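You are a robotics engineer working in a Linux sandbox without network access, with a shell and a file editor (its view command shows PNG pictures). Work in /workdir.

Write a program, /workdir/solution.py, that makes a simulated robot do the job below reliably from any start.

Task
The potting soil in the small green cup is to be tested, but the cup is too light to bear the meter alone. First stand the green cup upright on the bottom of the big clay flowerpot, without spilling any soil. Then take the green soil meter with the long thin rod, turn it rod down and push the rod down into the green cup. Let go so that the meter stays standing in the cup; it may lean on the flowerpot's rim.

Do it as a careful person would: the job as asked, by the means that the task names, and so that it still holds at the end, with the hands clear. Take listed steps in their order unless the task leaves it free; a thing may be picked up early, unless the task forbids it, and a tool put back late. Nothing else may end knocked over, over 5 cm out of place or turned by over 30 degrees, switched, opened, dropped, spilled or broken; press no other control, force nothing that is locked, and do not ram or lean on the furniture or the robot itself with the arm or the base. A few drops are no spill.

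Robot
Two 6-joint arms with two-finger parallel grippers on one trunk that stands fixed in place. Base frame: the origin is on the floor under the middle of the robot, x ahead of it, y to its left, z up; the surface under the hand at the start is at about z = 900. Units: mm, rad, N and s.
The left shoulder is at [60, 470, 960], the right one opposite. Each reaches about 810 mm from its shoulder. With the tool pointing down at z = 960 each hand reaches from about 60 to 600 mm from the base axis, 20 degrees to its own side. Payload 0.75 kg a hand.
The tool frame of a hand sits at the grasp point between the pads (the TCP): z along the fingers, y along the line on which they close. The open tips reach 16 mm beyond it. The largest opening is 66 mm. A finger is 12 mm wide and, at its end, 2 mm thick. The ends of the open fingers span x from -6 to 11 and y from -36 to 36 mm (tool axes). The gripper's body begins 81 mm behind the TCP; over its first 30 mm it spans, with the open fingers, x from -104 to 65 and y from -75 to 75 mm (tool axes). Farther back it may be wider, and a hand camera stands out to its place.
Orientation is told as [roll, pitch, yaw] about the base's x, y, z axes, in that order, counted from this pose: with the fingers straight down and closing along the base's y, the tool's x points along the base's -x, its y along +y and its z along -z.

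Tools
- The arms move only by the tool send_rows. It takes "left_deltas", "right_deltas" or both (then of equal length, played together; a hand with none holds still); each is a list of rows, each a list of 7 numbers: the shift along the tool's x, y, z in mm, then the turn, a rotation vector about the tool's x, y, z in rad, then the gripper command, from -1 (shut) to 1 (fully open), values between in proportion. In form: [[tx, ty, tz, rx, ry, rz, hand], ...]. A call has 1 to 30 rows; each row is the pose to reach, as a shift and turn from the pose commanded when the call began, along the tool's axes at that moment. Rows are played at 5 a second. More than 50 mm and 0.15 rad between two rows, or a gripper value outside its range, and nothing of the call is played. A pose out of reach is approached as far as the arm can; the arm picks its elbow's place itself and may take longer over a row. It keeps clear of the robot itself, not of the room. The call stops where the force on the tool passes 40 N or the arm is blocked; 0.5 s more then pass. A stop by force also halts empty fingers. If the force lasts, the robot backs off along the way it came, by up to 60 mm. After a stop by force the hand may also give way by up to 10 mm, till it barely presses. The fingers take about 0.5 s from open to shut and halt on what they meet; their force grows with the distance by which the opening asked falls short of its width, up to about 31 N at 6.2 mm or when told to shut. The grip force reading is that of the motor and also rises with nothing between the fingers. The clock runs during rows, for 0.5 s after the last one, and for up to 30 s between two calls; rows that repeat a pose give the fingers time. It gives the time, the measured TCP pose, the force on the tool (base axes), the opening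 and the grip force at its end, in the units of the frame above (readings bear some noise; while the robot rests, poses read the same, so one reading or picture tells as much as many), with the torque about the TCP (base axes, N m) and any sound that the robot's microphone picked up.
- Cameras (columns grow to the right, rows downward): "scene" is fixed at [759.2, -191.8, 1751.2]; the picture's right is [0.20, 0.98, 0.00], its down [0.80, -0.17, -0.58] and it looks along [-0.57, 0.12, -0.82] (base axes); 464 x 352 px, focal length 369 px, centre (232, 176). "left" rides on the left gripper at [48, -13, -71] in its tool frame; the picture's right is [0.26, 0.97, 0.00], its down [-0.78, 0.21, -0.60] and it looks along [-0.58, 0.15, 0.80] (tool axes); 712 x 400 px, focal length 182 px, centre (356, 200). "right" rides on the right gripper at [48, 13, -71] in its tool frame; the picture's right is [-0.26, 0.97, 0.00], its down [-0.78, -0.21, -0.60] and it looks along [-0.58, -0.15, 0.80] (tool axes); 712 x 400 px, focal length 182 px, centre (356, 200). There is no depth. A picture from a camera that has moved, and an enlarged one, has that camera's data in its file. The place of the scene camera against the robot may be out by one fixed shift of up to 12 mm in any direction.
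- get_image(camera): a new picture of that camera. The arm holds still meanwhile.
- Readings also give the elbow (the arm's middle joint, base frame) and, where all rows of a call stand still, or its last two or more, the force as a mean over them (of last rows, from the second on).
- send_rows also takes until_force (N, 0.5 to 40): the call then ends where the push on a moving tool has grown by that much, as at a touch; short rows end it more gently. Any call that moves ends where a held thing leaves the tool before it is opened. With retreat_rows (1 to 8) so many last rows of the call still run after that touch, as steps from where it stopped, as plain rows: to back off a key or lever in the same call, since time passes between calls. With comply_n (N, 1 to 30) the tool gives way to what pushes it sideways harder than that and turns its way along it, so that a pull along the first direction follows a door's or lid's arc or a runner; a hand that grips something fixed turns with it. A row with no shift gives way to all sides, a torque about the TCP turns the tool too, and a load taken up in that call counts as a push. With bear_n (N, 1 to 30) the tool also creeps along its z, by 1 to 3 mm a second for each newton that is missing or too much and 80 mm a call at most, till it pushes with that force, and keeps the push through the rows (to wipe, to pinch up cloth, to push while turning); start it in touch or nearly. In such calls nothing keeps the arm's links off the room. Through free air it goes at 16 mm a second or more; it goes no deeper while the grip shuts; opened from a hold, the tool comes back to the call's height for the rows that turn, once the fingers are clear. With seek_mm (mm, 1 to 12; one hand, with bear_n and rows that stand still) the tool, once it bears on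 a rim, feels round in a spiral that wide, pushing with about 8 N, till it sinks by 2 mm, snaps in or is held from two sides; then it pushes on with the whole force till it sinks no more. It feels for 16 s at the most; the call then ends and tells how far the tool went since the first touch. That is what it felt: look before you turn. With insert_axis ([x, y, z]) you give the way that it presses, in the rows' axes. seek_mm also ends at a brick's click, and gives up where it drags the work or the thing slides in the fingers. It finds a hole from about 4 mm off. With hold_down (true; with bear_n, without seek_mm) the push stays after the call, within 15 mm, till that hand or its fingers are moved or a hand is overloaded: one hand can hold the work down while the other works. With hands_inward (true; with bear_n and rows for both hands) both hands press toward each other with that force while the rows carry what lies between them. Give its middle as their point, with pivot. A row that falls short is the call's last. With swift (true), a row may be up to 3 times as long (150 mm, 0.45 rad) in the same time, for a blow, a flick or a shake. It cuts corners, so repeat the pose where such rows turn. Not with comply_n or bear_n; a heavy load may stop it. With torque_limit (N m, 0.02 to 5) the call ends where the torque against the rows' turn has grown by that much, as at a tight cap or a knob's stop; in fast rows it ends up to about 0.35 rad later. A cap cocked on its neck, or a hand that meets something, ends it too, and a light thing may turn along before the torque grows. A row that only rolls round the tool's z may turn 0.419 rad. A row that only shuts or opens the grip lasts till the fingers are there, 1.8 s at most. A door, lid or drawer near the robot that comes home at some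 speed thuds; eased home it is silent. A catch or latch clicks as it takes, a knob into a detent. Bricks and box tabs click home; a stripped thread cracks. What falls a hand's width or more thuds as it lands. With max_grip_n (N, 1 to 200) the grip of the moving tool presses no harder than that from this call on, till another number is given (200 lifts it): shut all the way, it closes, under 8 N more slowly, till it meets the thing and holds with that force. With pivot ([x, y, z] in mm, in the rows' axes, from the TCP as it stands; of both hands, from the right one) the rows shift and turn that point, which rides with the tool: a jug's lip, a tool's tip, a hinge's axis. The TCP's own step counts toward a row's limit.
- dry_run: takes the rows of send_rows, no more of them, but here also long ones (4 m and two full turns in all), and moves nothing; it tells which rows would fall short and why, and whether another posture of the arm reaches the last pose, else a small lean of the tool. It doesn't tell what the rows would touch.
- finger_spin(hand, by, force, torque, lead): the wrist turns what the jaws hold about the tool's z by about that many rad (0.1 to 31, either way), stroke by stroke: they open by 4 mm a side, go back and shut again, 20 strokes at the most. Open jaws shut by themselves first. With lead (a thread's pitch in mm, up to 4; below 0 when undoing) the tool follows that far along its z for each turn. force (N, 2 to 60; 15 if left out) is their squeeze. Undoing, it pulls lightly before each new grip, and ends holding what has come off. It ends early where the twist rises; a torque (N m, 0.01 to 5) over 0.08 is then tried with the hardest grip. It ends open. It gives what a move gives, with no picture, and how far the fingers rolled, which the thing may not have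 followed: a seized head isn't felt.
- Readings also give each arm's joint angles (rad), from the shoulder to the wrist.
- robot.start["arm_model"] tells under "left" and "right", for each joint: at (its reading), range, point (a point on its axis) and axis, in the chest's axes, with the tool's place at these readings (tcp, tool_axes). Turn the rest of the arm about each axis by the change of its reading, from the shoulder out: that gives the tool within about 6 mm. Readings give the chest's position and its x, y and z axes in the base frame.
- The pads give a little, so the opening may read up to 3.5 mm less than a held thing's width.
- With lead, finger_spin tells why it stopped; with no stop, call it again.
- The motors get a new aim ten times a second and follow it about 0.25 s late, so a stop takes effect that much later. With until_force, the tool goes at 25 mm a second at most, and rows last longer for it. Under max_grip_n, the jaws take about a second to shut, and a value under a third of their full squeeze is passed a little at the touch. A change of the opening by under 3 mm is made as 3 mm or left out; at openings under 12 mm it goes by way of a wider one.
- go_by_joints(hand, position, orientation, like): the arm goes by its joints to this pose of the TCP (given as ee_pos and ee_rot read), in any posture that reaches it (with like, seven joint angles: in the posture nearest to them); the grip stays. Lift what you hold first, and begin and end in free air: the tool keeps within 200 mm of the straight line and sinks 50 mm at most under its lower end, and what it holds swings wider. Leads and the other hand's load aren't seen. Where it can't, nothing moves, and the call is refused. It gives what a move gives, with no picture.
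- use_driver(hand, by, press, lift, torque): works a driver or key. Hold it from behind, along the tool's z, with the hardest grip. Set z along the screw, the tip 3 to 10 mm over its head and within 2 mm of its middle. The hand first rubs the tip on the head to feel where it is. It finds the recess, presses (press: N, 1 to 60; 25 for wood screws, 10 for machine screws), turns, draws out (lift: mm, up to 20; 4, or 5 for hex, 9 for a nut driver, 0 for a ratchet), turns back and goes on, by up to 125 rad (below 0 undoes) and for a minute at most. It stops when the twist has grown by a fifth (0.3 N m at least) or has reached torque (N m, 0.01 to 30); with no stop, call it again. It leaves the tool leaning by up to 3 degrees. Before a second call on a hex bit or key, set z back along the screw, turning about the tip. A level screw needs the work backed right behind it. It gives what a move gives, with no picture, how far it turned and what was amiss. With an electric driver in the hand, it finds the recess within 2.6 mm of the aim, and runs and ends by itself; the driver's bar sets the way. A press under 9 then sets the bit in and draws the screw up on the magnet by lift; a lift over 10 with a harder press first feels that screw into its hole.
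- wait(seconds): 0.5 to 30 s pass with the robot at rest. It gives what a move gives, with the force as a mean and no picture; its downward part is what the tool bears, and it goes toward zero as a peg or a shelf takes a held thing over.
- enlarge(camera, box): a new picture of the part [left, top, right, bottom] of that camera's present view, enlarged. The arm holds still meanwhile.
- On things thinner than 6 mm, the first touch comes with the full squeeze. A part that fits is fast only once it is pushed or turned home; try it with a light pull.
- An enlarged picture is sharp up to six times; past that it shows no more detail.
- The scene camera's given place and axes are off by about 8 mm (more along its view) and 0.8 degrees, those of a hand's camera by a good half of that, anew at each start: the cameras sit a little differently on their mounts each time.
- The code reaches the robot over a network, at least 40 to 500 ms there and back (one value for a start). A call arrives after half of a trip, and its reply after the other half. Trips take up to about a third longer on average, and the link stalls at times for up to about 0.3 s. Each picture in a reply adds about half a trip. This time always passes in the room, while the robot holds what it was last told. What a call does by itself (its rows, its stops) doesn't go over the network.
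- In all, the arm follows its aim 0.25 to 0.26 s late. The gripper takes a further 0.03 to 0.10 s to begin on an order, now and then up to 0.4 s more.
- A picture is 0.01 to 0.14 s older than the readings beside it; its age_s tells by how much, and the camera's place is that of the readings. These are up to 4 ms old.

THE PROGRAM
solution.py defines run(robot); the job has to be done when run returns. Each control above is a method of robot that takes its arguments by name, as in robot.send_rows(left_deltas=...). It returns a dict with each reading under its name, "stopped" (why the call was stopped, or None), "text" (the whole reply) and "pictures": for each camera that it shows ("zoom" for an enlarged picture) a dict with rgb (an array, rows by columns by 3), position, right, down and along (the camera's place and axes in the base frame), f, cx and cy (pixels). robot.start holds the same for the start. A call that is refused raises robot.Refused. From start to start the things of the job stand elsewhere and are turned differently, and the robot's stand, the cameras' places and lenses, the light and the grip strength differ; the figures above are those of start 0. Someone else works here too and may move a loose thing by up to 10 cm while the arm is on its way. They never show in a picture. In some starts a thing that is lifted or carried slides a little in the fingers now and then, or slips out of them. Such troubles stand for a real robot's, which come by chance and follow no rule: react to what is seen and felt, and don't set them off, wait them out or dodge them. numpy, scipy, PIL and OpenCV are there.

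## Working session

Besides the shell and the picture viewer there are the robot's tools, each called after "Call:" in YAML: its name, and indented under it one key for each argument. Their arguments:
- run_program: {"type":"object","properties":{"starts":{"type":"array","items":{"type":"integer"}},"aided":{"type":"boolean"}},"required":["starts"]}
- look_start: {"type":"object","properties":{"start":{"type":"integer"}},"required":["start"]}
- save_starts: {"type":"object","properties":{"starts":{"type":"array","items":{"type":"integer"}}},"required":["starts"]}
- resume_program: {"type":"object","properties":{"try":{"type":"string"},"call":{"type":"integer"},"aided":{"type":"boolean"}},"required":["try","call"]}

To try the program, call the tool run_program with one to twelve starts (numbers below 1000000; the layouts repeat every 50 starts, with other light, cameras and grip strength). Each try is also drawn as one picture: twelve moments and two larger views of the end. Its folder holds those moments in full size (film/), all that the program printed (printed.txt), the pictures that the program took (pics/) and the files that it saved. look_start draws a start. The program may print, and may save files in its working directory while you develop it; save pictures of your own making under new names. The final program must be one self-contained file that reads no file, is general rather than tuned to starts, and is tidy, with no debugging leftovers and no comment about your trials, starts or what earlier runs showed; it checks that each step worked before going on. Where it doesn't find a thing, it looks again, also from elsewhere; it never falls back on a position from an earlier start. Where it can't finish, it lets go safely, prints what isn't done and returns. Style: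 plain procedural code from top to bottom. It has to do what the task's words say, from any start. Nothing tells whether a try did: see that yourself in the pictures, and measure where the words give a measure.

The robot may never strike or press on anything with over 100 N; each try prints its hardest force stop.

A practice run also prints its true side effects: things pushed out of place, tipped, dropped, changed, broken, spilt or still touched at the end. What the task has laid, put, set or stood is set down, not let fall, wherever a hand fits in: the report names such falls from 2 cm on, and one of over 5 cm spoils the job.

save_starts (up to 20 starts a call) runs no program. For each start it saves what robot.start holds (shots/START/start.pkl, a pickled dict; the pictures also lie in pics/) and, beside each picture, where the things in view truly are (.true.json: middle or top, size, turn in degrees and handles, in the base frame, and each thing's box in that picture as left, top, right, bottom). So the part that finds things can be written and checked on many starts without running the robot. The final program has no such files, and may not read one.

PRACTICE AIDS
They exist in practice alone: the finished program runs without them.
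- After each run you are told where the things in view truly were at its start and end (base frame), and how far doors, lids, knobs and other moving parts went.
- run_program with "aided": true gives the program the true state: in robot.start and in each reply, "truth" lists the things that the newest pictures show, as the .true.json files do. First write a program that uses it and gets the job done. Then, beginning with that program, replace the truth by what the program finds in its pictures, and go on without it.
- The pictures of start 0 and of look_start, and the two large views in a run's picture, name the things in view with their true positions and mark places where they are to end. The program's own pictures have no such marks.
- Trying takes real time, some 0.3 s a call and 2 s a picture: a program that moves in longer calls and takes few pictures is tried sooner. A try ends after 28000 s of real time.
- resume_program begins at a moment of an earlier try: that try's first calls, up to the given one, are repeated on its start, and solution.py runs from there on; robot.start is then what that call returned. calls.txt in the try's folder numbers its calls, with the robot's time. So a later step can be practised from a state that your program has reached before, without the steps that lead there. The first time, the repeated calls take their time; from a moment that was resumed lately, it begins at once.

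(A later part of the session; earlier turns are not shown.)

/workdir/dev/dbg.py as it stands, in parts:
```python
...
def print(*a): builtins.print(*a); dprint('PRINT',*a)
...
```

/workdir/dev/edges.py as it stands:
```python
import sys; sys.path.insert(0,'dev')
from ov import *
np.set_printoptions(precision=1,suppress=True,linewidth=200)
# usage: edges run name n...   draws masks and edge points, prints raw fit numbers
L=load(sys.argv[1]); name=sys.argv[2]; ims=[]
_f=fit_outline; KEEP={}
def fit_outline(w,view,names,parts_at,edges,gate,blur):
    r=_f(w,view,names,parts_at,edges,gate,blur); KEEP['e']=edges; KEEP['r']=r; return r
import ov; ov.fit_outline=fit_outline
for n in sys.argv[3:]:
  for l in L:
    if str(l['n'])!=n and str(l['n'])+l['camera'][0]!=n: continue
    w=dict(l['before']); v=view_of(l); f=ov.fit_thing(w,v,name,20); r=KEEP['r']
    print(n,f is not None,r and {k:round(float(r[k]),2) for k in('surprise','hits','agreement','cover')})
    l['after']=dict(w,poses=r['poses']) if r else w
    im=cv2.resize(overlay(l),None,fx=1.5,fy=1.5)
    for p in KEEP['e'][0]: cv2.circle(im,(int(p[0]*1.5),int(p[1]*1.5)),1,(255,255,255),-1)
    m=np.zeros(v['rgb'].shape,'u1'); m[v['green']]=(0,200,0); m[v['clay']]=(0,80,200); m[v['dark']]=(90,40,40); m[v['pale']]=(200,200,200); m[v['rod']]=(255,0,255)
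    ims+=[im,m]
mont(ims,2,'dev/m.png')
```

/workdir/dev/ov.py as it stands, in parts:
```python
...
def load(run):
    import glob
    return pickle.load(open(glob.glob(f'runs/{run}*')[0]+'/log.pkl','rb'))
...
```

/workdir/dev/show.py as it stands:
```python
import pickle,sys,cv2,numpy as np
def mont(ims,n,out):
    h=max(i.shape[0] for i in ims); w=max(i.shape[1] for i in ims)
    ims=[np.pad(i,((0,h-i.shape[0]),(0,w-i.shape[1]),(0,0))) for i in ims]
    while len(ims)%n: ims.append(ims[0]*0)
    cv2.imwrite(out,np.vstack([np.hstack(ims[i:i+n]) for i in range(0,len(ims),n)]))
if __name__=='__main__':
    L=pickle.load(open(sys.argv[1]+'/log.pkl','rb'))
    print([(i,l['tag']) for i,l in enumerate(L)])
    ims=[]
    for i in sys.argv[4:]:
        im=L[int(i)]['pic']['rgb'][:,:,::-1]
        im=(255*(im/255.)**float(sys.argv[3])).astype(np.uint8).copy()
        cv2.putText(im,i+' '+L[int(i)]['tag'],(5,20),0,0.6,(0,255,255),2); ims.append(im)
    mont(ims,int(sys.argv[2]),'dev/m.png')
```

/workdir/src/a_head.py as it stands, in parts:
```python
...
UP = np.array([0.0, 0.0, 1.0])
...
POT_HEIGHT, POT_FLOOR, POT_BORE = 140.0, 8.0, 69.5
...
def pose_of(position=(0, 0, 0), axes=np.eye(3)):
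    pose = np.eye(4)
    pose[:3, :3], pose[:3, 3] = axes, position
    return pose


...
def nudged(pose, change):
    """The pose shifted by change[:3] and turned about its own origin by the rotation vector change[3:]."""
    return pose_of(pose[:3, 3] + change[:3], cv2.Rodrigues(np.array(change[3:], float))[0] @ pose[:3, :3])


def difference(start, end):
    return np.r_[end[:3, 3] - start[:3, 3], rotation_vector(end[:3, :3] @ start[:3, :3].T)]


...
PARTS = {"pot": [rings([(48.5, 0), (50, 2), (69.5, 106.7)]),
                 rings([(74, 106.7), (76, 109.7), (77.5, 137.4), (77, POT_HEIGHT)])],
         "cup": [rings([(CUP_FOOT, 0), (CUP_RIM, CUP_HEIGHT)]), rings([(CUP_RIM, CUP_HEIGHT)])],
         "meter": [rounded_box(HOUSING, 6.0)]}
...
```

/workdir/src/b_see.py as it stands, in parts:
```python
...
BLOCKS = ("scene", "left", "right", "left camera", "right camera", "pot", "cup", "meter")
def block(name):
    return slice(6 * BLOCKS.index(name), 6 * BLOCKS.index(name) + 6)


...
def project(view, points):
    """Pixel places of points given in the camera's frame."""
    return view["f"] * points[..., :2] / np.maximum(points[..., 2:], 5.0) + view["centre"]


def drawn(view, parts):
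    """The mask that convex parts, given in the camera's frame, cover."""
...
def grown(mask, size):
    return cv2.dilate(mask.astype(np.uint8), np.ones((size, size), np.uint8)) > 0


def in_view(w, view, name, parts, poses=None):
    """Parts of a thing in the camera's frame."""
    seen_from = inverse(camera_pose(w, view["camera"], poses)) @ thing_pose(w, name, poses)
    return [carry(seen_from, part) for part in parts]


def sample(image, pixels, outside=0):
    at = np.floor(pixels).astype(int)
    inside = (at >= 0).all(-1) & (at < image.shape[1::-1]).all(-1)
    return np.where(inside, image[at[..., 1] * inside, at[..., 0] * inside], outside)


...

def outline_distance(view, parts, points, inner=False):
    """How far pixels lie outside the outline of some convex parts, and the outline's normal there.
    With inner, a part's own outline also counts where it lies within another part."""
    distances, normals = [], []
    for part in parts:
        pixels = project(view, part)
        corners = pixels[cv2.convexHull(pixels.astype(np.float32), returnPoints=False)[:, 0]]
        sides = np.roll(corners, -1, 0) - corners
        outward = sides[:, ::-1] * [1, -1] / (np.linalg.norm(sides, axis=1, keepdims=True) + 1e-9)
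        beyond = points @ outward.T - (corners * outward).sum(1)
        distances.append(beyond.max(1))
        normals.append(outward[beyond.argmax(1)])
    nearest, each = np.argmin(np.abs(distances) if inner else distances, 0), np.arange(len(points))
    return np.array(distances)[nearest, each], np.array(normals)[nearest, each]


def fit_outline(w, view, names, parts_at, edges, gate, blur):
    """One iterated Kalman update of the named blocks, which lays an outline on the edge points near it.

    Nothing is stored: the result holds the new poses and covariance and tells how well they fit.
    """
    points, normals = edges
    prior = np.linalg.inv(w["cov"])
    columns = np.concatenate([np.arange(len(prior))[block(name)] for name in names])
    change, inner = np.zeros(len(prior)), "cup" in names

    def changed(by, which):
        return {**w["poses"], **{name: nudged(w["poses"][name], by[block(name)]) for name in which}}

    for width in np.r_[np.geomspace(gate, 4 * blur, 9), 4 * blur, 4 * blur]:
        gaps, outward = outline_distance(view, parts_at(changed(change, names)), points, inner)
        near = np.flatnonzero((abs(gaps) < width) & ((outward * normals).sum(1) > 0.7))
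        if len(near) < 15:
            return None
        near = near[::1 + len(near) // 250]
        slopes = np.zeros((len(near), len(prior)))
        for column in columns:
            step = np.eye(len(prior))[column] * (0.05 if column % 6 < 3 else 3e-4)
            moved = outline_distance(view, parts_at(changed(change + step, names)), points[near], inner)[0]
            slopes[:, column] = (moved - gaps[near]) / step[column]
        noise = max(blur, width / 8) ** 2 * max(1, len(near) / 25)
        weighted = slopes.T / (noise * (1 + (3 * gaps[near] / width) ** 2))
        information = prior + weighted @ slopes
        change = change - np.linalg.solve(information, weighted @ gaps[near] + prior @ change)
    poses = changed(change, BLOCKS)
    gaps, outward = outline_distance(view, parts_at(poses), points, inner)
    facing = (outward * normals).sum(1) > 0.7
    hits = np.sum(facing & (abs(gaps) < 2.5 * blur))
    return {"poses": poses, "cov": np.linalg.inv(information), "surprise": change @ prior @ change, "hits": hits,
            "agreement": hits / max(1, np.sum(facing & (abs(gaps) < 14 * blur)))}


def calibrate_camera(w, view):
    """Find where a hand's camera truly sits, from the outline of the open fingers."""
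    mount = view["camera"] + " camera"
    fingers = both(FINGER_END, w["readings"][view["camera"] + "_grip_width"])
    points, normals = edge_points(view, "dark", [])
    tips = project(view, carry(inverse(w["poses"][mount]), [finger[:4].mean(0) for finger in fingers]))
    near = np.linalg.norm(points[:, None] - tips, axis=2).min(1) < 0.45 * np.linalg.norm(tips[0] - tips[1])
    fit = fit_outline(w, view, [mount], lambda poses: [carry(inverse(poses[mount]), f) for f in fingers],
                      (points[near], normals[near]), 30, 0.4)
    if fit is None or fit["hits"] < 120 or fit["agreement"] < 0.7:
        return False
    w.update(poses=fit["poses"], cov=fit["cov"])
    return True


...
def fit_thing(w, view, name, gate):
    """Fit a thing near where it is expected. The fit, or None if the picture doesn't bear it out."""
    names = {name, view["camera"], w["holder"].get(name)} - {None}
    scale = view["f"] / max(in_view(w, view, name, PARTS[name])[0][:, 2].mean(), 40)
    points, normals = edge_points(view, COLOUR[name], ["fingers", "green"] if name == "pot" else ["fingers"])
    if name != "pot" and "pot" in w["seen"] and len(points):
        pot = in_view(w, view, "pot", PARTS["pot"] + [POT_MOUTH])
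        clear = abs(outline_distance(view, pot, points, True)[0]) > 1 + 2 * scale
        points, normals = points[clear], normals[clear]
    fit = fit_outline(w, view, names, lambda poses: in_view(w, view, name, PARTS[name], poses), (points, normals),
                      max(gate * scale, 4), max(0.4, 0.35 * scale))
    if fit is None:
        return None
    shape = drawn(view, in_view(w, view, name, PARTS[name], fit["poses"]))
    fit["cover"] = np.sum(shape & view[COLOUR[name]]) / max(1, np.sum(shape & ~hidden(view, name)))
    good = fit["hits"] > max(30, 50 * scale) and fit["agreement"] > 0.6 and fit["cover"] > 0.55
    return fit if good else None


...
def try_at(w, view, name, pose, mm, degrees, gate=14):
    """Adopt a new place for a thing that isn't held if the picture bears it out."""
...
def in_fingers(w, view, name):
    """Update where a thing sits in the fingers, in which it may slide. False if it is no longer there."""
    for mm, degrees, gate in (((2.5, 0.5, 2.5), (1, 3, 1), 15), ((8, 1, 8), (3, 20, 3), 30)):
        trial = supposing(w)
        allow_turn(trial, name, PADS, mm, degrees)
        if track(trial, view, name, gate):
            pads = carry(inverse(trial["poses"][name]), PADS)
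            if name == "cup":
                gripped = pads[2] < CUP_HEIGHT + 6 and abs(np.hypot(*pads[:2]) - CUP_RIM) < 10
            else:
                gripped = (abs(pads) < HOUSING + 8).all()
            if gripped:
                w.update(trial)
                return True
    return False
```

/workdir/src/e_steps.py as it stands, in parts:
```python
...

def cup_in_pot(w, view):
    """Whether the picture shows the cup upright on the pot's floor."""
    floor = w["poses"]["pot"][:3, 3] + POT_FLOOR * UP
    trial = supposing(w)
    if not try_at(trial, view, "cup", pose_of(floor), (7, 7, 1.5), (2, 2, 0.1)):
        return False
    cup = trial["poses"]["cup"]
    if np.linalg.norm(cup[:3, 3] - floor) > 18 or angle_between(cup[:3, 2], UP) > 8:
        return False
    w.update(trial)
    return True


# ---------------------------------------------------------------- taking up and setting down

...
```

```bash
cd /workdir; sed -n '/stand_cup/,$p' runs/008*/dbg.txt | sed 's/ err .*//' | cut -c1-200; python3 dev/ov.py 008 2
```

```text
[27 t43] == stand_cup left -> True
[27 t43] == rise left -> True
[28 t47] == travel left -> True
   [29] scene track ok pot [386.1 106.  970. ] tilt 0.0 true [383.0, 110.0, 970.0] t0
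[29 t47] == find pot -> True
   [30] scene track ok meter [ 364.6 -117.3  910.9] tilt 90.0 true [360.0, -113.0, 911.0] t0 tip [393.6 -11.2 910.9]
[30 t47] == find meter -> True
[30 t47] == entry_plan left meter -> margin 23.5
[30 t47] == entry_plan right meter -> margin 24.6
[31 t53] == travel right -> True
   [32] right track ok pot [386.1 106.  970.1] tilt 0.0 true [383.0, 110.0, 970.0] t0
   [32] right track ok meter [ 364.6 -117.7  910.9] tilt 90.0 true [360.0, -113.0, 911.0] t0 tip [393.7 -11.6 910.9]
   [34] right track ok meter [ 364.7 -117.7  910.9] tilt 90.0 true [360.0, -113.0, 911.0] t0 tip [393.8 -11.6 910.9]
   [36] right track ok meter [ 364.8 -117.8  910.9] tilt 90.0 true [360.0, -113.0, 911.0] t0 tip [394.  -11.7 910.9]
[37 t60] == settle right -> 0.6647803743101799
[37] before shut [ 345.8 -186.3  920.7] F [3.2 0.8 8.7] w 65.9 q [ 37  75 107  26  42 -54]
[38] shut [ 346.  -185.8  919.5] F [-2.5 -2.7  3.8] w 43.0 q [ 37  75 107  27  42 -54]
   [39] right track ok meter [ 365.6 -117.2  910.1] tilt 89.9 true [360.0, -113.0, 911.0] t0 tip [395.6 -11.4 909.8] inhand [ 2.8 -0.1  9. ] ax [-51.8  -0.2  24.5]
[40] lifted [ 342.1 -188.3  935.8] F [ -0.4  -1.  -11.2] w 43.0 q [ 37  76 104  24  48 -51]
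   [41] right track ok meter [ 360.8 -120.1  923.6] tilt 87.5 true [356.0, -116.0, 924.0] t3 tip [390.  -14.2 918.9] inhand [ 2.9 -0.1  8.8] ax [-51.8  -0.2  24.6]
[41 t64] == pick right meter -> True
[41 t64] == fetch meter -> right
[42 t68] == rise right -> True
[42 t68] == entry_plan right meter -> margin 24.6
[44 t76] == travel right -> True
   [45] right track ok meter [ 390.    65.  1194.5] tilt 9.9 true [384.0, 73.0, 1193.0] t101 tip [ 393.    83.6 1086.2] inhand [ 1.2 -0.2 15. ] ax [-51.5  -0.8  25.2]
   [45] right track ok pot [386.2 106.  970.1] tilt 0.0 true [383.0, 110.0, 970.0] t0
   [45] right track NO cup
   [45] right track NO cup
[45 t76] == cup_in_pot  -> False
[45 t76] == lower right meter -> None
[45 t76] == stand_meter right -> False
[45 t76] == rise left -> True
[45 t76] == rise right -> True
[45 t76] == rise right -> True
[45 t76] == entry_plan right meter -> margin 24.6
[46 t78] == travel right -> True
   [47] right track ok meter [ 389.9   65.8 1183.4] tilt 10.1 true [389.0, 70.0, 1179.0] t99 tip [ 390.8   85.1 1075.1] inhand [ 1.2 -0.2 15.2] ax [-51.4  -0.8  25.3]
   [47] right track ok pot [386.  106.  970.1] tilt 0.0 true [383.0, 110.0, 970.0] t0
   [47] right track NO cup
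   [47] right track NO cup
[47 t78] == cup_in_pot  -> False
[47 t78] == lower right meter -> None
[47 t78] == stand_meter right -> False
[47 t78] == rise left -> True
[47 t78] == rise right -> True
[47 t78] == rise right -> True
[47 t78] == entry_plan right meter -> margin 24.6
[48 t80] == travel right -> True
   [49] right track ok meter [ 394.4   63.7 1179.7] tilt 10.2 true [392.0, 69.0, 1175.0] t99 tip [ 397.    83.  1071.4] inhand [ 1.2 -0.2 15.2] ax [-51.4  -0.7  25.3]
   [49] right track ok pot [386.1 106.  970.1] tilt 0.0 true [383.0, 110.0, 970.0] t0
   [49] right track NO cup
   [49] right track ok cup [392.6 106.4 953.7] tilt 3.7 true [390.0, 106.0, 951.0] t0
[49 t80] == cup_in_pot  -> True
[49] level 13 [ 392.7   36.6 1250.9] F [9.9 9.4 9.4] w 43.0 q [ 43  54  34  56  60 125]
[49 t80] == entry_plan right meter -> margin 26.5
   [51] right track ok meter [ 392.8   74.6 1140.2] tilt 7.7 true [391.0, 81.0, 1134.0] t97 tip [ 394.    89.3 1031.2] inhand [ 0.9 -0.1 14.9] ax [-51.8  -0.6  24.5]
   [51] right track ok pot [385.9 105.7 970. ] tilt 0.0 true [383.0, 110.0, 970.0] t0
   [51] right track ok cup [392.3 106.  955.2] tilt 4.3 true [390.0, 106.0, 951.0] t0
[51] level 9 [ 392.7   50.9 1209.7] F [-5.7 -7.2 -2.5] w 43.0 q [ 44  53  39  57  56 122]
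[51 t83] == entry_plan right meter -> margin 26.9
   [53] right track ok meter [ 391.6   84.5 1081.5] tilt 7.7 true [388.0, 90.0, 1080.0] t97 tip [391.   99.3 972.5] inhand [ 1.  -0.1 14.4] ax [-51.7  -0.3  24.7]
   [53] right track ok pot [386.  106.2 970. ] tilt 0.0 true [383.0, 110.0, 970.0] t0
   [53] right track ok cup [392.4 105.9 956.7] tilt 4.1 true [390.0, 106.0, 951.0] t0
[53] level 5 [ 393.    63.4 1152.7] F [6.  4.3 6.3] w 43.0 q [ 45  53  50  64  51 111]
[53 t86] == entry_plan right meter -> margin 27.5
[53 t86] == lower right meter -> yes
[55] push [389.7 102.3 957.5] [ 392.6   63.7 1139.2] F [7.7 5.5 6.5] w 43.0 q [ 45  53  52  65  50 109]
[56] push [391.  104.1 953.9] [ 391.9   64.9 1135.5] F [5.8 4.6 7. ] w 43.0 q [ 45  53  53  66  50 107]
[57] push [389.7 104.5 939.2] [ 391.1   66.1 1120.9] F [5.5 3.3 6.2] w 43.0 q [ 46  53  56  68  48 105]
[58] push [390.3 108.1 929.7] [ 391.7   68.3 1111.1] F [3.8 2.4 6.1] w 43.0 q [ 46  52  57  70  47 102]
[59] push [390.6 108.2 918.2] [ 391.9   68.4 1099.6] F [4.7 3.1 6.7] w 43.0 q [46 52 59 72 47 99]
   [60] right track ok meter [ 390.    99.5 1028.1] tilt 12.3 true [386.0, 94.0, 1026.0] t97 tip [388.5 122.9 920.7] inhand [ 1.8 -0.3 16.4] ax [-49.8  -0.7  28.3]
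   [60] right track ok pot [387.2 108.9 970. ] tilt 0.0 true [383.0, 110.0, 970.0] t0
   [60] right track ok cup [392.2 106.  955.7] tilt 4.0 true [390.0, 106.0, 951.0] t0
lean 30 tip [387.2 122.6 919.5] cup room 7.515579223161931
[62] leant [390.  125.9 926.3] [ 392.8   18.4 1079.4] F [ 7.3 11.1  6.6] w 43.0 q [ 40  56  82 110  55  58]
   [63] right track ok meter [ 391.6   70.3 1021. ] tilt 30.5 true [381.0, 66.0, 1013.0] t115 tip [390.6 126.1 926.2] inhand [ 1.6 -0.2 16.5] ax [-49.8  -0.6  28.3]
   [63] right track NO pot
   [63] right track NO pot
   [64] scene track ok pot [384.5 105.5 970. ] tilt 0.0 true [382.0, 108.0, 971.0] t2
[64 t99] == find pot -> True
   [63] right track NO cup
   [63] right track NO cup
[64 t99] == cup_in_pot  -> False
[66] open [ 392.9   18.  1079.5] F [-2.9 -2.2 -1.2] w 65.9 q [ 40  56  82 111  56  58]
   [69] right track ok pot [384.5 105.5 970. ] tilt 0.0 true [383.0, 110.0, 970.0] t0
   [69] right track ok meter [ 388.1   66.4 1012.9] tilt 29.2 true [384.0, 74.0, 1009.0] t118 tip [381.3 119.6 916.9]
   [71] scene track ok pot [385.  106.  970.1] tilt 0.0 true [383.0, 110.0, 970.0] t0
   [71] scene track ok meter [ 388.1   69.9 1011.2] tilt 28.0 true [384.0, 74.0, 1009.0] t118 tip [381.5 121.2 914.1]
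[71 t111] == stand_meter right -> True
[72 t114] == rise right -> True
[73 t119] == travel right -> True
[(0, 's'), (0, 'r'), (0, 'l'), (1, 's'), (2, 's'), (3, 's'), (6, 'l'), (8, 'l'), (10, 'l'), (13, 'l'), (15, 'l'), (18, 'l'), (20, 'l'), (22, 'l'), (24, 'l'), (27, 'l'), (29, 's'), (30, 's'), (32, 'r'), (34, 'r'), (36, 'r'), (39, 'r'), (41, 'r'), (45, 'r'), (47, 'r'), (49, 'r'), (51, 'r'), (53, 'r'), (54, 's'), (60, 'r'), (61, 's'), (63, 'r'), (64, 's'), (65, 's'), (67, 'r'), (69, 'r'), (71, 's')]
```

View /workdir/runs/008_start9/film.png

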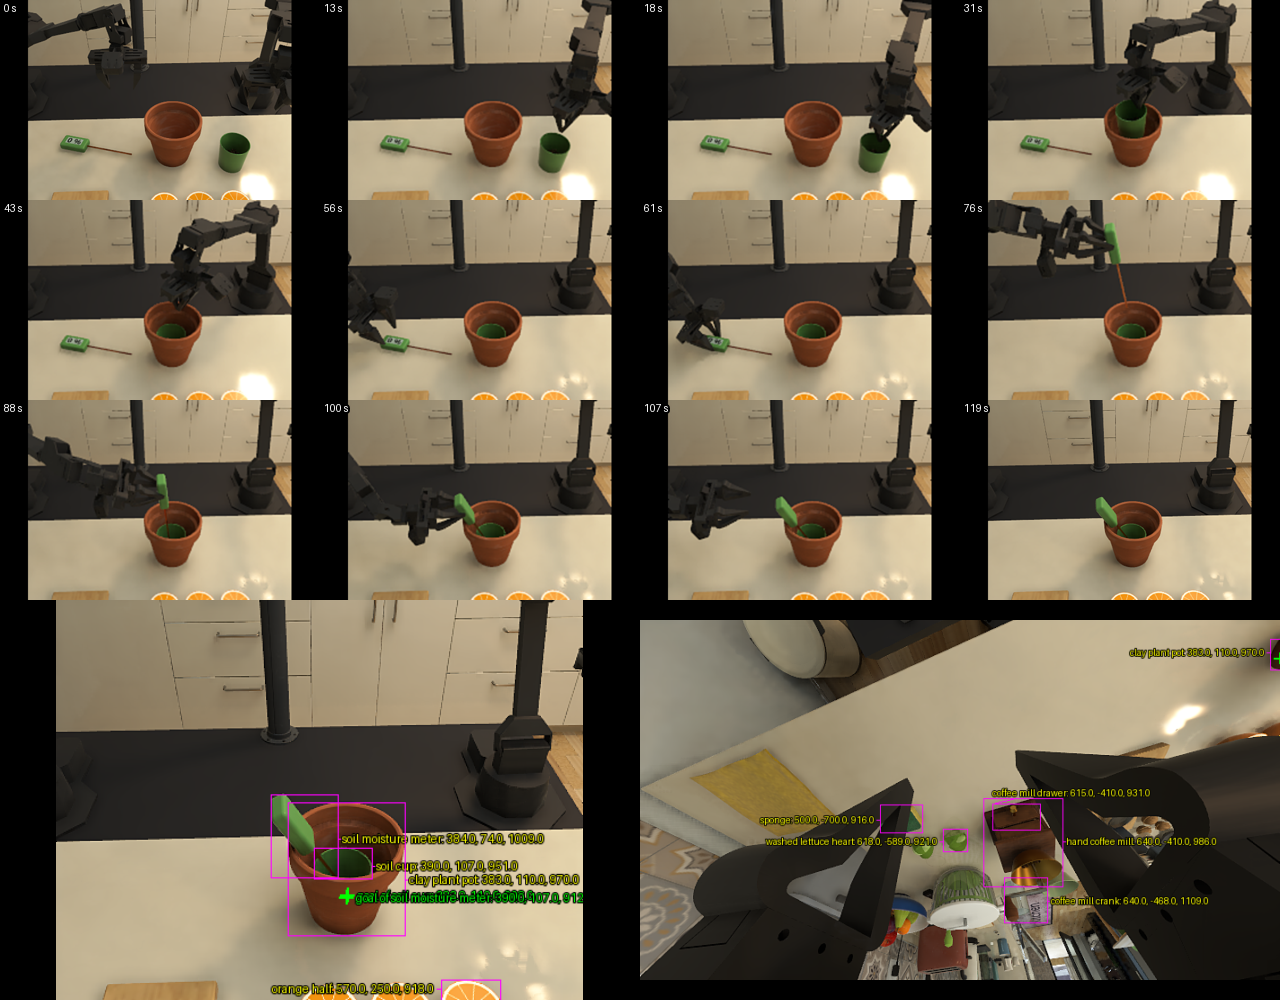

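```bash
cd /workdir; python3 dev/ov.py 008 2 41 45 53 60 63 69 61 71 >/dev/null
```

```text
(no output)
```

View /workdir/dev/m.png

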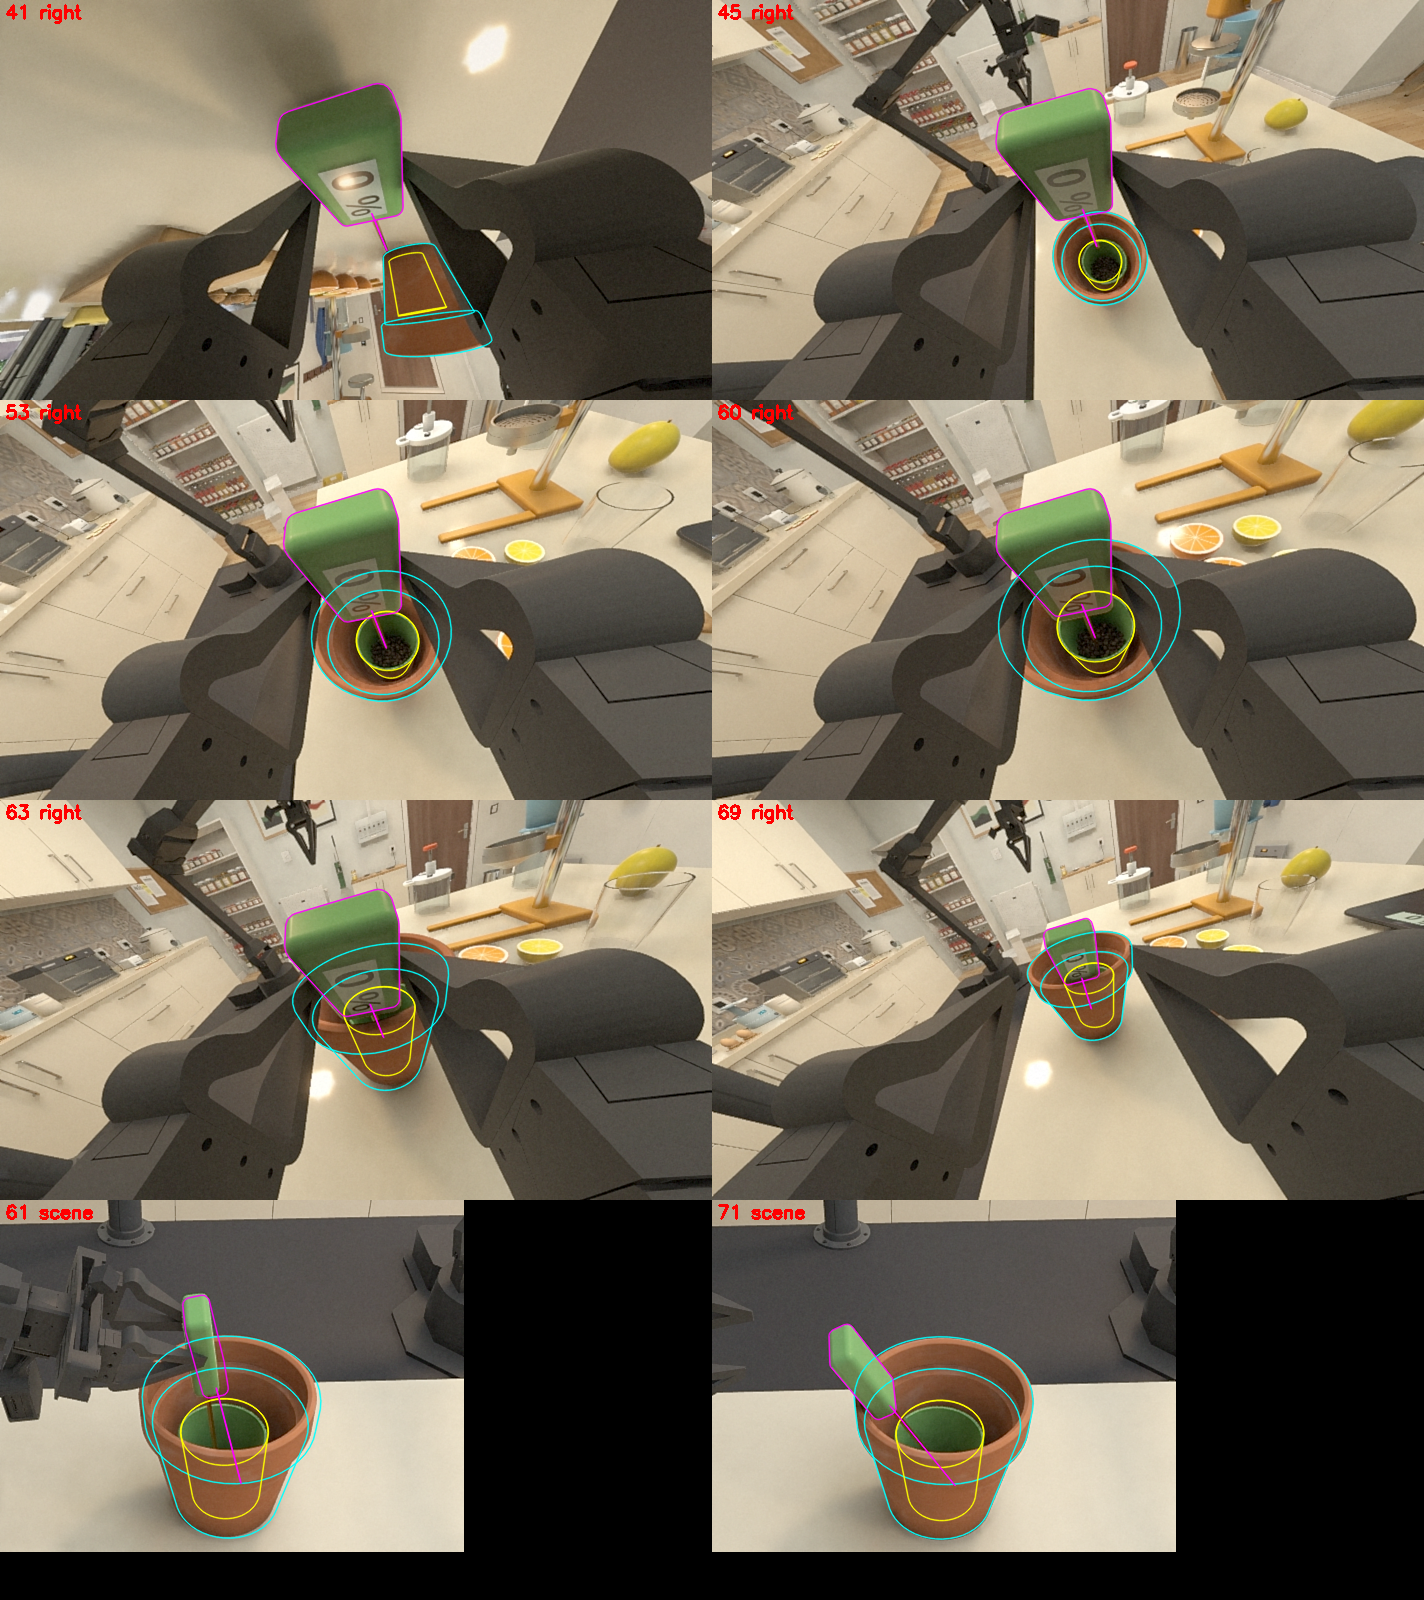

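```bash
cd /workdir; grep -E '^ +\[(53|60|63)\]' runs/008*/dbg.txt | sed 's/true.* err/err/' ; python3 - <<'E'
import sys; sys.path.insert(0,'dev')
from ov import *
np.set_printoptions(precision=2,suppress=True,linewidth=200)
L=load('008')
for l in L:
    if l['n'] in(53,60):
        w=l['before']; sd=np.sqrt(np.diag(w['cov'])).reshape(-1,6)*[1,1,1,57.3,57.3,57.3]
        print(l['n'],dict(zip(BLOCKS,sd)) if l['n']==60 else '', difference(l['before']['poses']['right camera'],l['after']['poses']['right camera'])*[1,1,1,57,57,57])
E
python3 dev/edges.py 008 pot 60; cp dev/m.png dev/m1.png;  python3 dev/edges.py 008 meter 60;cp dev/m.png dev/m2.png; python3 dev/edges.py 008 cup 45; python3 -c "
import cv2,numpy as np
a=[cv2.imread(f'dev/{n}.png') for n in('m1','m2','m')]
cv2.imwrite('dev/m.png',np.vstack([np.hstack([cv2.resize(i[80:500,350:800],None,fx=1.3,fy=1.3),cv2.resize(i[53:333,1068+233:1068+533],(585,546),interpolation=0)]) for i in a]))"
```

```text
   [53] right track ok meter [ 391.6   84.5 1081.5] tilt 7.7 err [-1.2 -1.3 -4.5] [ 0.3 -2.   0.6]
   [53] right track ok pot [386.  106.2 970. ] tilt 0.0 err [-2.1 -1.2 -5.4] [ 0.4 -1.9  0.5]
   [53] right track ok cup [392.4 105.9 956.7] tilt 4.1 err [-0.9  1.  -6.1] [ 0.7 -1.8  0.6]
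   [60] right track ok meter [ 390.    99.5 1028.1] tilt 12.3 err [-0.9  1.  -6.1] [ 0.7 -1.8  0.6]
   [60] right track ok pot [387.2 108.9 970. ] tilt 0.0 err [-1.3  1.9 -7.5] [ 0.3 -1.7  0.4]
   [60] right track ok cup [392.2 106.  955.7] tilt 4.0 err [-0.6  2.6 -6.7] [ 0.1 -1.2  0.3]
   [63] right track ok meter [ 391.6   70.3 1021. ] tilt 30.5 err [-0.6  2.6 -6.7] [ 0.1 -1.2  0.3]
   [63] right track NO pot
   [63] right track NO pot
   [63] right track NO cup
   [63] right track NO cup
53  [0. 0. 0. 0. 0. 0.]
60 {'scene': array([1.15, 0.34, 0.97, 0.02, 0.1 , 0.02]), 'left': array([4.06, 4.07, 3.99, 1.35, 1.34, 1.41]), 'right': array([1.52, 2.02, 1.61, 0.58, 0.55, 0.93]), 'left camera': array([0.36, 0.66, 0.33, 0.3 , 0.28, 0.2 ]), 'right camera': array([0.34, 0.61, 0.33, 0.29, 0.26, 0.18]), 'pot': array([1.  , 0.81, 0.24, 0.07, 0.09, 0.1 ]), 'cup': array([1.5 , 0.04, 0.75, 0.44, 0.57, 0.1 ]), 'meter': array([0.12, 0.14, 0.31, 0.66, 0.5 , 0.3 ])} [0. 0. 0. 0. 0. 0.]
60 True {'surprise': 1.86, 'hits': 156.0, 'agreement': 1.0, 'cover': 0.84}
60 True {'surprise': 0.23, 'hits': 191.0, 'agreement': 0.84, 'cover': 0.96}
45 True {'surprise': 11.88, 'hits': 114.0, 'agreement': 0.94, 'cover': 0.95}
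```

View /workdir/dev/m.png

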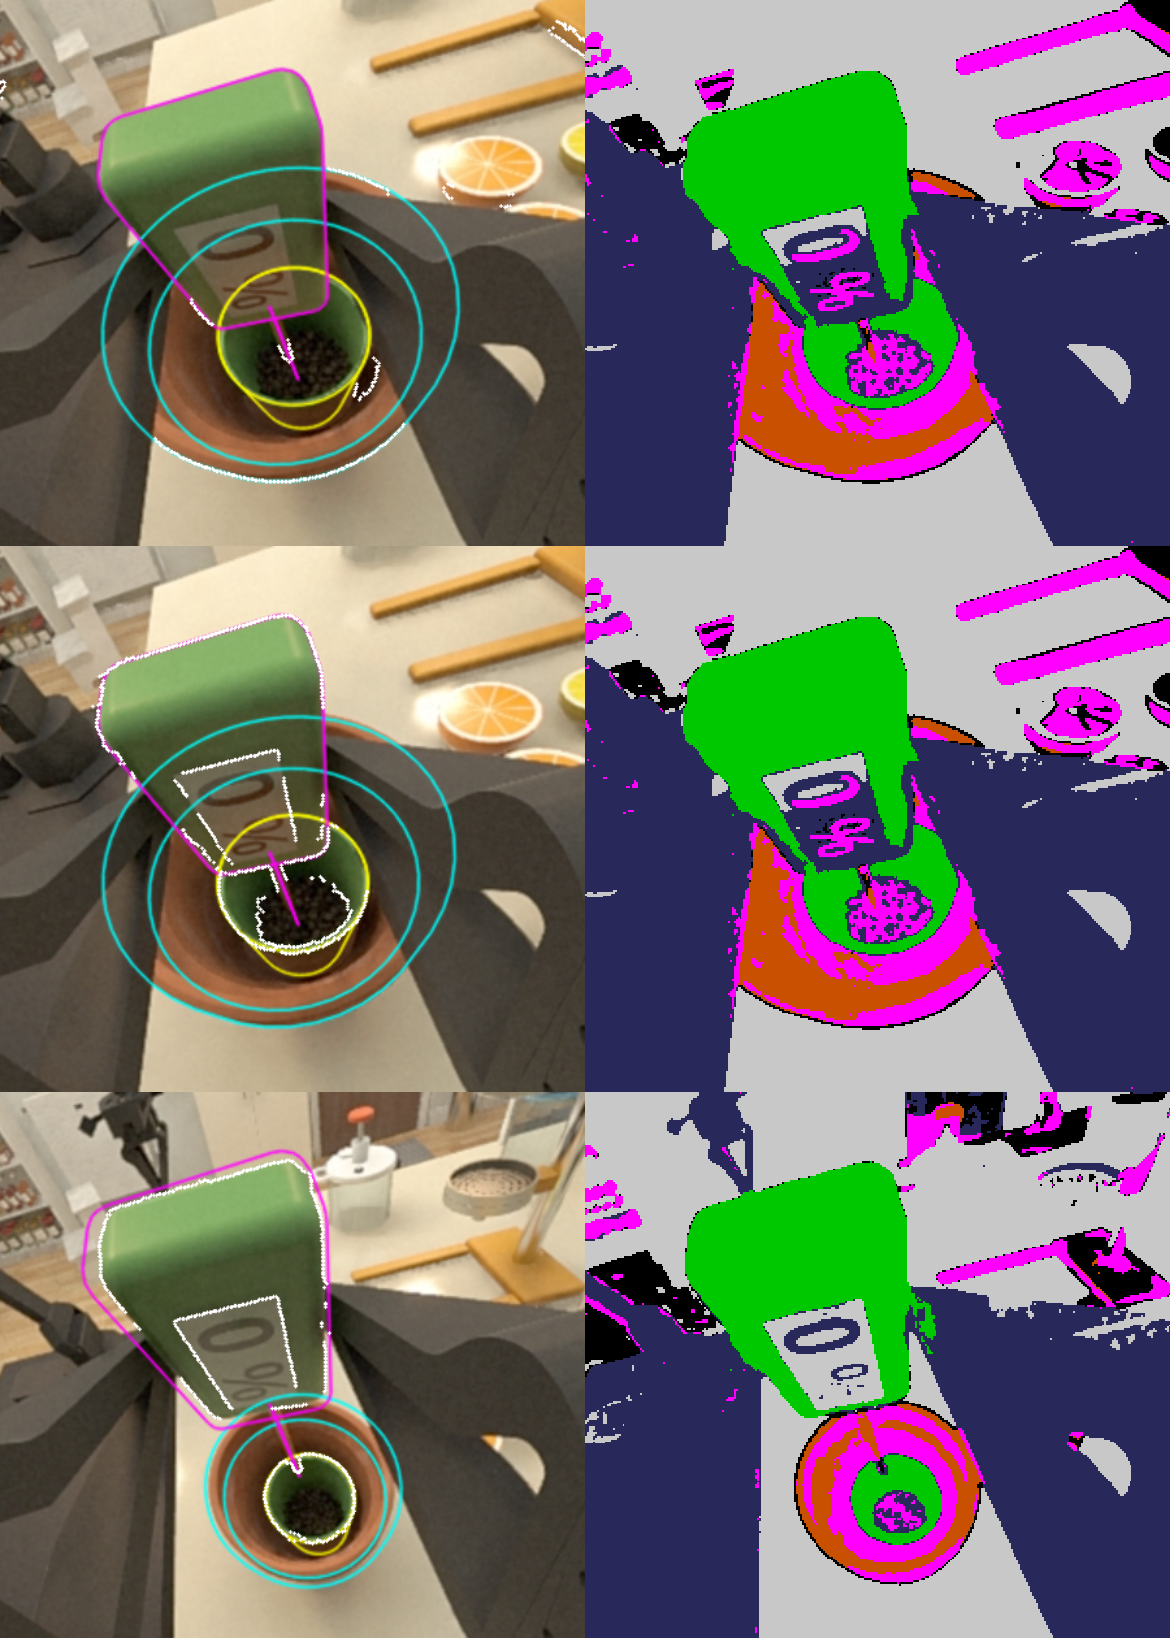

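```bash
cd /workdir; python3 - <<'E'
import sys; sys.path.insert(0,'dev')
from ov import *
L=load('008')
for l in L[::3]:
    C=l['before']['cov']; d=np.sqrt(abs(np.diag(C))); N=C/d/d[:,None]
    print(l['n'],f"asym {abs(N-N.T).max():.1e} mineig {np.linalg.eigvalsh((N+N.T)/2).min():.1e}",end=' | ')
E
python3 - <<'E'
b=open('/workdir/src/b_see.py').read()
b=b.replace('''    return {"poses": poses, "cov": np.linalg.inv(information), "surprise"''','''    cov = np.linalg.inv(information)
    return {"poses": poses, "cov": (cov + cov.T) / 2, "surprise"''')
open('/workdir/src/b_see.py','w').write(b)
E
grep -n "lever" src/b_see.py
```

```text
0 asym 0.0e+00 mineig 1.0e+00 | 1 asym 1.9e-11 mineig 3.0e-04 | 6 asym 1.6e-11 mineig 1.9e-03 | 13 asym 1.5e-11 mineig 2.1e-03 | 20 asym 1.5e-11 mineig 3.1e-03 | 27 asym 1.5e-11 mineig 3.2e-03 | 32 asym 1.0e-11 mineig 2.2e-03 | 39 asym 5.6e-12 mineig 5.4e-03 | 47 asym 5.6e-12 mineig 5.6e-03 | 53 asym 6.3e-12 mineig 5.6e-03 | 61 asym 3.8e-12 mineig 5.6e-03 | 65 asym 3.2e-12 mineig 5.4e-03 | 71 asym 3.2e-12 mineig 1.6e-03 | 319:    lever = np.eye(6)
320:    lever[:3, 3:] = np.cross(np.eye(3), w["poses"][name][:3, 3] - about).T
321:    w["cov"][block(name), block(name)] += lever @ variances(mm, degrees) @ lever.T
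```

```bash
cd /workdir; python3 - <<'E'
b=open('/workdir/src/b_see.py').read()
i=b.index('def outline_distance'); j=b.index('def calibrate_camera')
b=b[:i]+'''def outline_distance(view, parts, points, inner=False):
    """How far pixels lie outside the outline of some convex parts, the outline's normal there, and the blend of
    the parts' corners that makes the outline there. With inner, a part's outline also counts within another part."""
    each, pixels, first = np.arange(len(points)), project(view, np.vstack(parts)), 0
    distances, normals, blends = [], [], np.zeros((len(parts), len(points), len(pixels)))
    for part, blend in zip(parts, blends):
        hull = first + cv2.convexHull(pixels[first:first + len(part)].astype(np.float32), returnPoints=False)[:, 0]
        corners, first = pixels[hull], first + len(part)
        sides = np.roll(corners, -1, 0) - corners
        lengths = np.linalg.norm(sides, axis=1) + 1e-9
        outward = sides[:, ::-1] * [1, -1] / lengths[:, None]
        beyond = points @ outward.T - (corners * outward).sum(1)
        side = beyond.argmax(1)
        share = np.clip(((points - corners[side]) * sides[side]).sum(1) / lengths[side] ** 2, 0, 1)
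        blend[each, hull[side]], blend[each, np.roll(hull, -1)[side]] = 1 - share, share
        distances.append(beyond[each, side])
        normals.append(outward[side])
    nearest = np.argmin(np.abs(distances) if inner else distances, 0)
    return np.array(distances)[nearest, each], np.array(normals)[nearest, each], blends[nearest, each]


def fit_outline(w, view, names, parts_at, edges, gate, blur):
    """One iterated Kalman update of the named blocks, which lays an outline on the edge points near it.

    Nothing is stored: the result holds the new poses and covariance and tells how well they fit.
    """
    prior = np.linalg.inv(w["cov"])
    columns = np.concatenate([np.arange(len(prior))[block(name)] for name in names])
    change, inner = np.zeros(len(prior)), "cup" in names
    pixels = project(view, np.vstack(parts_at(w["poses"])))
    about = ((edges[0] > pixels.min(0) - 2 * gate) & (edges[0] < pixels.max(0) + 2 * gate)).all(1)
    points, normals = edges[0][about], edges[1][about]

    def changed(by, which):
        return {**w["poses"], **{name: nudged(w["poses"][name], by[block(name)]) for name in which}}

    for width in np.r_[np.geomspace(gate, 4 * blur, 9), 4 * blur, 4 * blur]:
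        parts = parts_at(changed(change, names))
        gaps, outward, blends = outline_distance(view, parts, points, inner)
        near = np.flatnonzero((abs(gaps) < width) & ((outward * normals).sum(1) > 0.7))
        if len(near) < 15:
            return None
        pixels, slopes = project(view, np.vstack(parts)), np.zeros((len(near), len(prior)))
        for column in columns:
            moved = project(view, np.vstack(parts_at(changed(change + 1e-4 * np.eye(len(prior))[column], names))))
            slopes[:, column] = (blends[near] @ (pixels - moved) * outward[near]).sum(1) / 1e-4
        noise = max(blur, width / 8) ** 2 * max(1, len(near) / 25)
        weighted = slopes.T / (noise * (1 + (3 * gaps[near] / width) ** 2))
        information = prior + weighted @ slopes
        change = change - np.linalg.solve(information, weighted @ gaps[near] + prior @ change)
    poses, cov = changed(change, BLOCKS), np.linalg.inv(information)
    gaps, outward, _ = outline_distance(view, parts_at(poses), points, inner)
    facing = (outward * normals).sum(1) > 0.7
    hits = np.sum(facing & (abs(gaps) < 2.5 * blur))
    return {"poses": poses, "cov": (cov + cov.T) / 2, "surprise": change @ prior @ change, "hits": hits,
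            "agreement": hits / max(1, np.sum(facing & (abs(gaps) < 14 * blur)))}


'''+b[j:]
b=b.replace('''        points, normals = points[clear], normals[clear]
''','''        points, normals = points[clear], normals[clear]
    other = {"cup": "meter", "meter": "cup"}.get(name)
    if other in w["seen"] and in_view(w, view, other, PARTS[other])[0][:, 2].min() > 20:
        clear = sample(grown(drawn(view, in_view(w, view, other, PARTS[other])), 5), points) == 0
        points, normals = points[clear], normals[clear]
''')
b=b.replace('''for mm, degrees, gate in (((2.5, 0.5, 2.5), (1, 3, 1), 15), ((8, 1, 8), (3, 20, 3), 30)):''','''for mm, degrees, gate in ((0.3, 0.3, 2), ((4, 0.5, 4), (1, 3, 1), 15), ((8, 1, 8), (3, 20, 3), 30)):''')
open('/workdir/src/b_see.py','w').write(b)
s=open('/workdir/src/e_steps.py').read()
i=s.index('def cup_in_pot'); j=s.index('# ---------------------------------------------------------------- taking up')
s=s[:i]+'''def cup_in_pot(w, view):
    """Whether the picture shows the cup upright on the pot's floor."""
    return try_at(w, view, "cup", pose_of(w["poses"]["pot"][:3, 3] + POT_FLOOR * UP), (6, 6, 1), (0.3, 0.3, 0.1))


'''+s[j:]
open('/workdir/src/e_steps.py','w').write(s)
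E
python3 dev/tsee.py 0 1 2 3 24 39; python3 dev/edges.py 008 meter 60 53 45 
```

```text
0 l:1 0.3 r:1 1.2 s:pcm l:pc- r:--- [-8. 1.3] [-3.6 2.9] [-10.7 1.2] yaw -1.2 errL [ 1.8 -3.9 -0.8] [-3. -0.5 1.3] 0.7s
1 l:1 0.7 r:1 0.8 s:pcm l:pc- r:p-m [ 0.6 -3.3] [ 0.5 -2.8] [-2.2 -3.6] yaw -0.3 errL [-0.5 1. -0.4] [ 1.1 -2.2 1.9] 0.8s
2 l:1 0.9 r:1 1.1 s:pcm l:pc- r:p-m [-2.3 0.8] [0.4 0.7] [-6.2 1.3] yaw -0.3 errL [-1.3 0. 1. ] [1.5 2.5 1.3] 0.7s
3 l:1 0.5 r:1 1.1 s:pcm l:pcm r:--m [-2.7 -2.5] [-2.1 -2.3] [-3.1 -2.9] yaw 0.3 errL [ 3.2 -1.6 1. ] [ 3.2 -0.5 2.6] 0.6s
24 l:1 0.2 r:1 5.3 s:pcm l:pcm r:pcm [-0.8 1.2] [-0.5 1.5] [-2.7 0.8] yaw -0.0 errL [-0.8 3. -2.9] [-0.2 2.7 2.4] 0.8s
39 l:1 1.0 r:1 1.2 s:pcm l:-cm r:pcm [ 4.5 -0. ] [ 3.5 -0.2] [4.8 0.2] yaw -0.3 errL [-1.4 -1.8 5. ] [-0.2 -8.4 0.7] 0.7s
60 True {'surprise': 0.24, 'hits': 191.0, 'agreement': 0.88, 'cover': 0.96}
53 True {'surprise': 0.55, 'hits': 224.0, 'agreement': 0.94, 'cover': 0.88}
45 False {'surprise': 12.25, 'hits': 43.0, 'agreement': 0.16, 'cover': 0.8}
```

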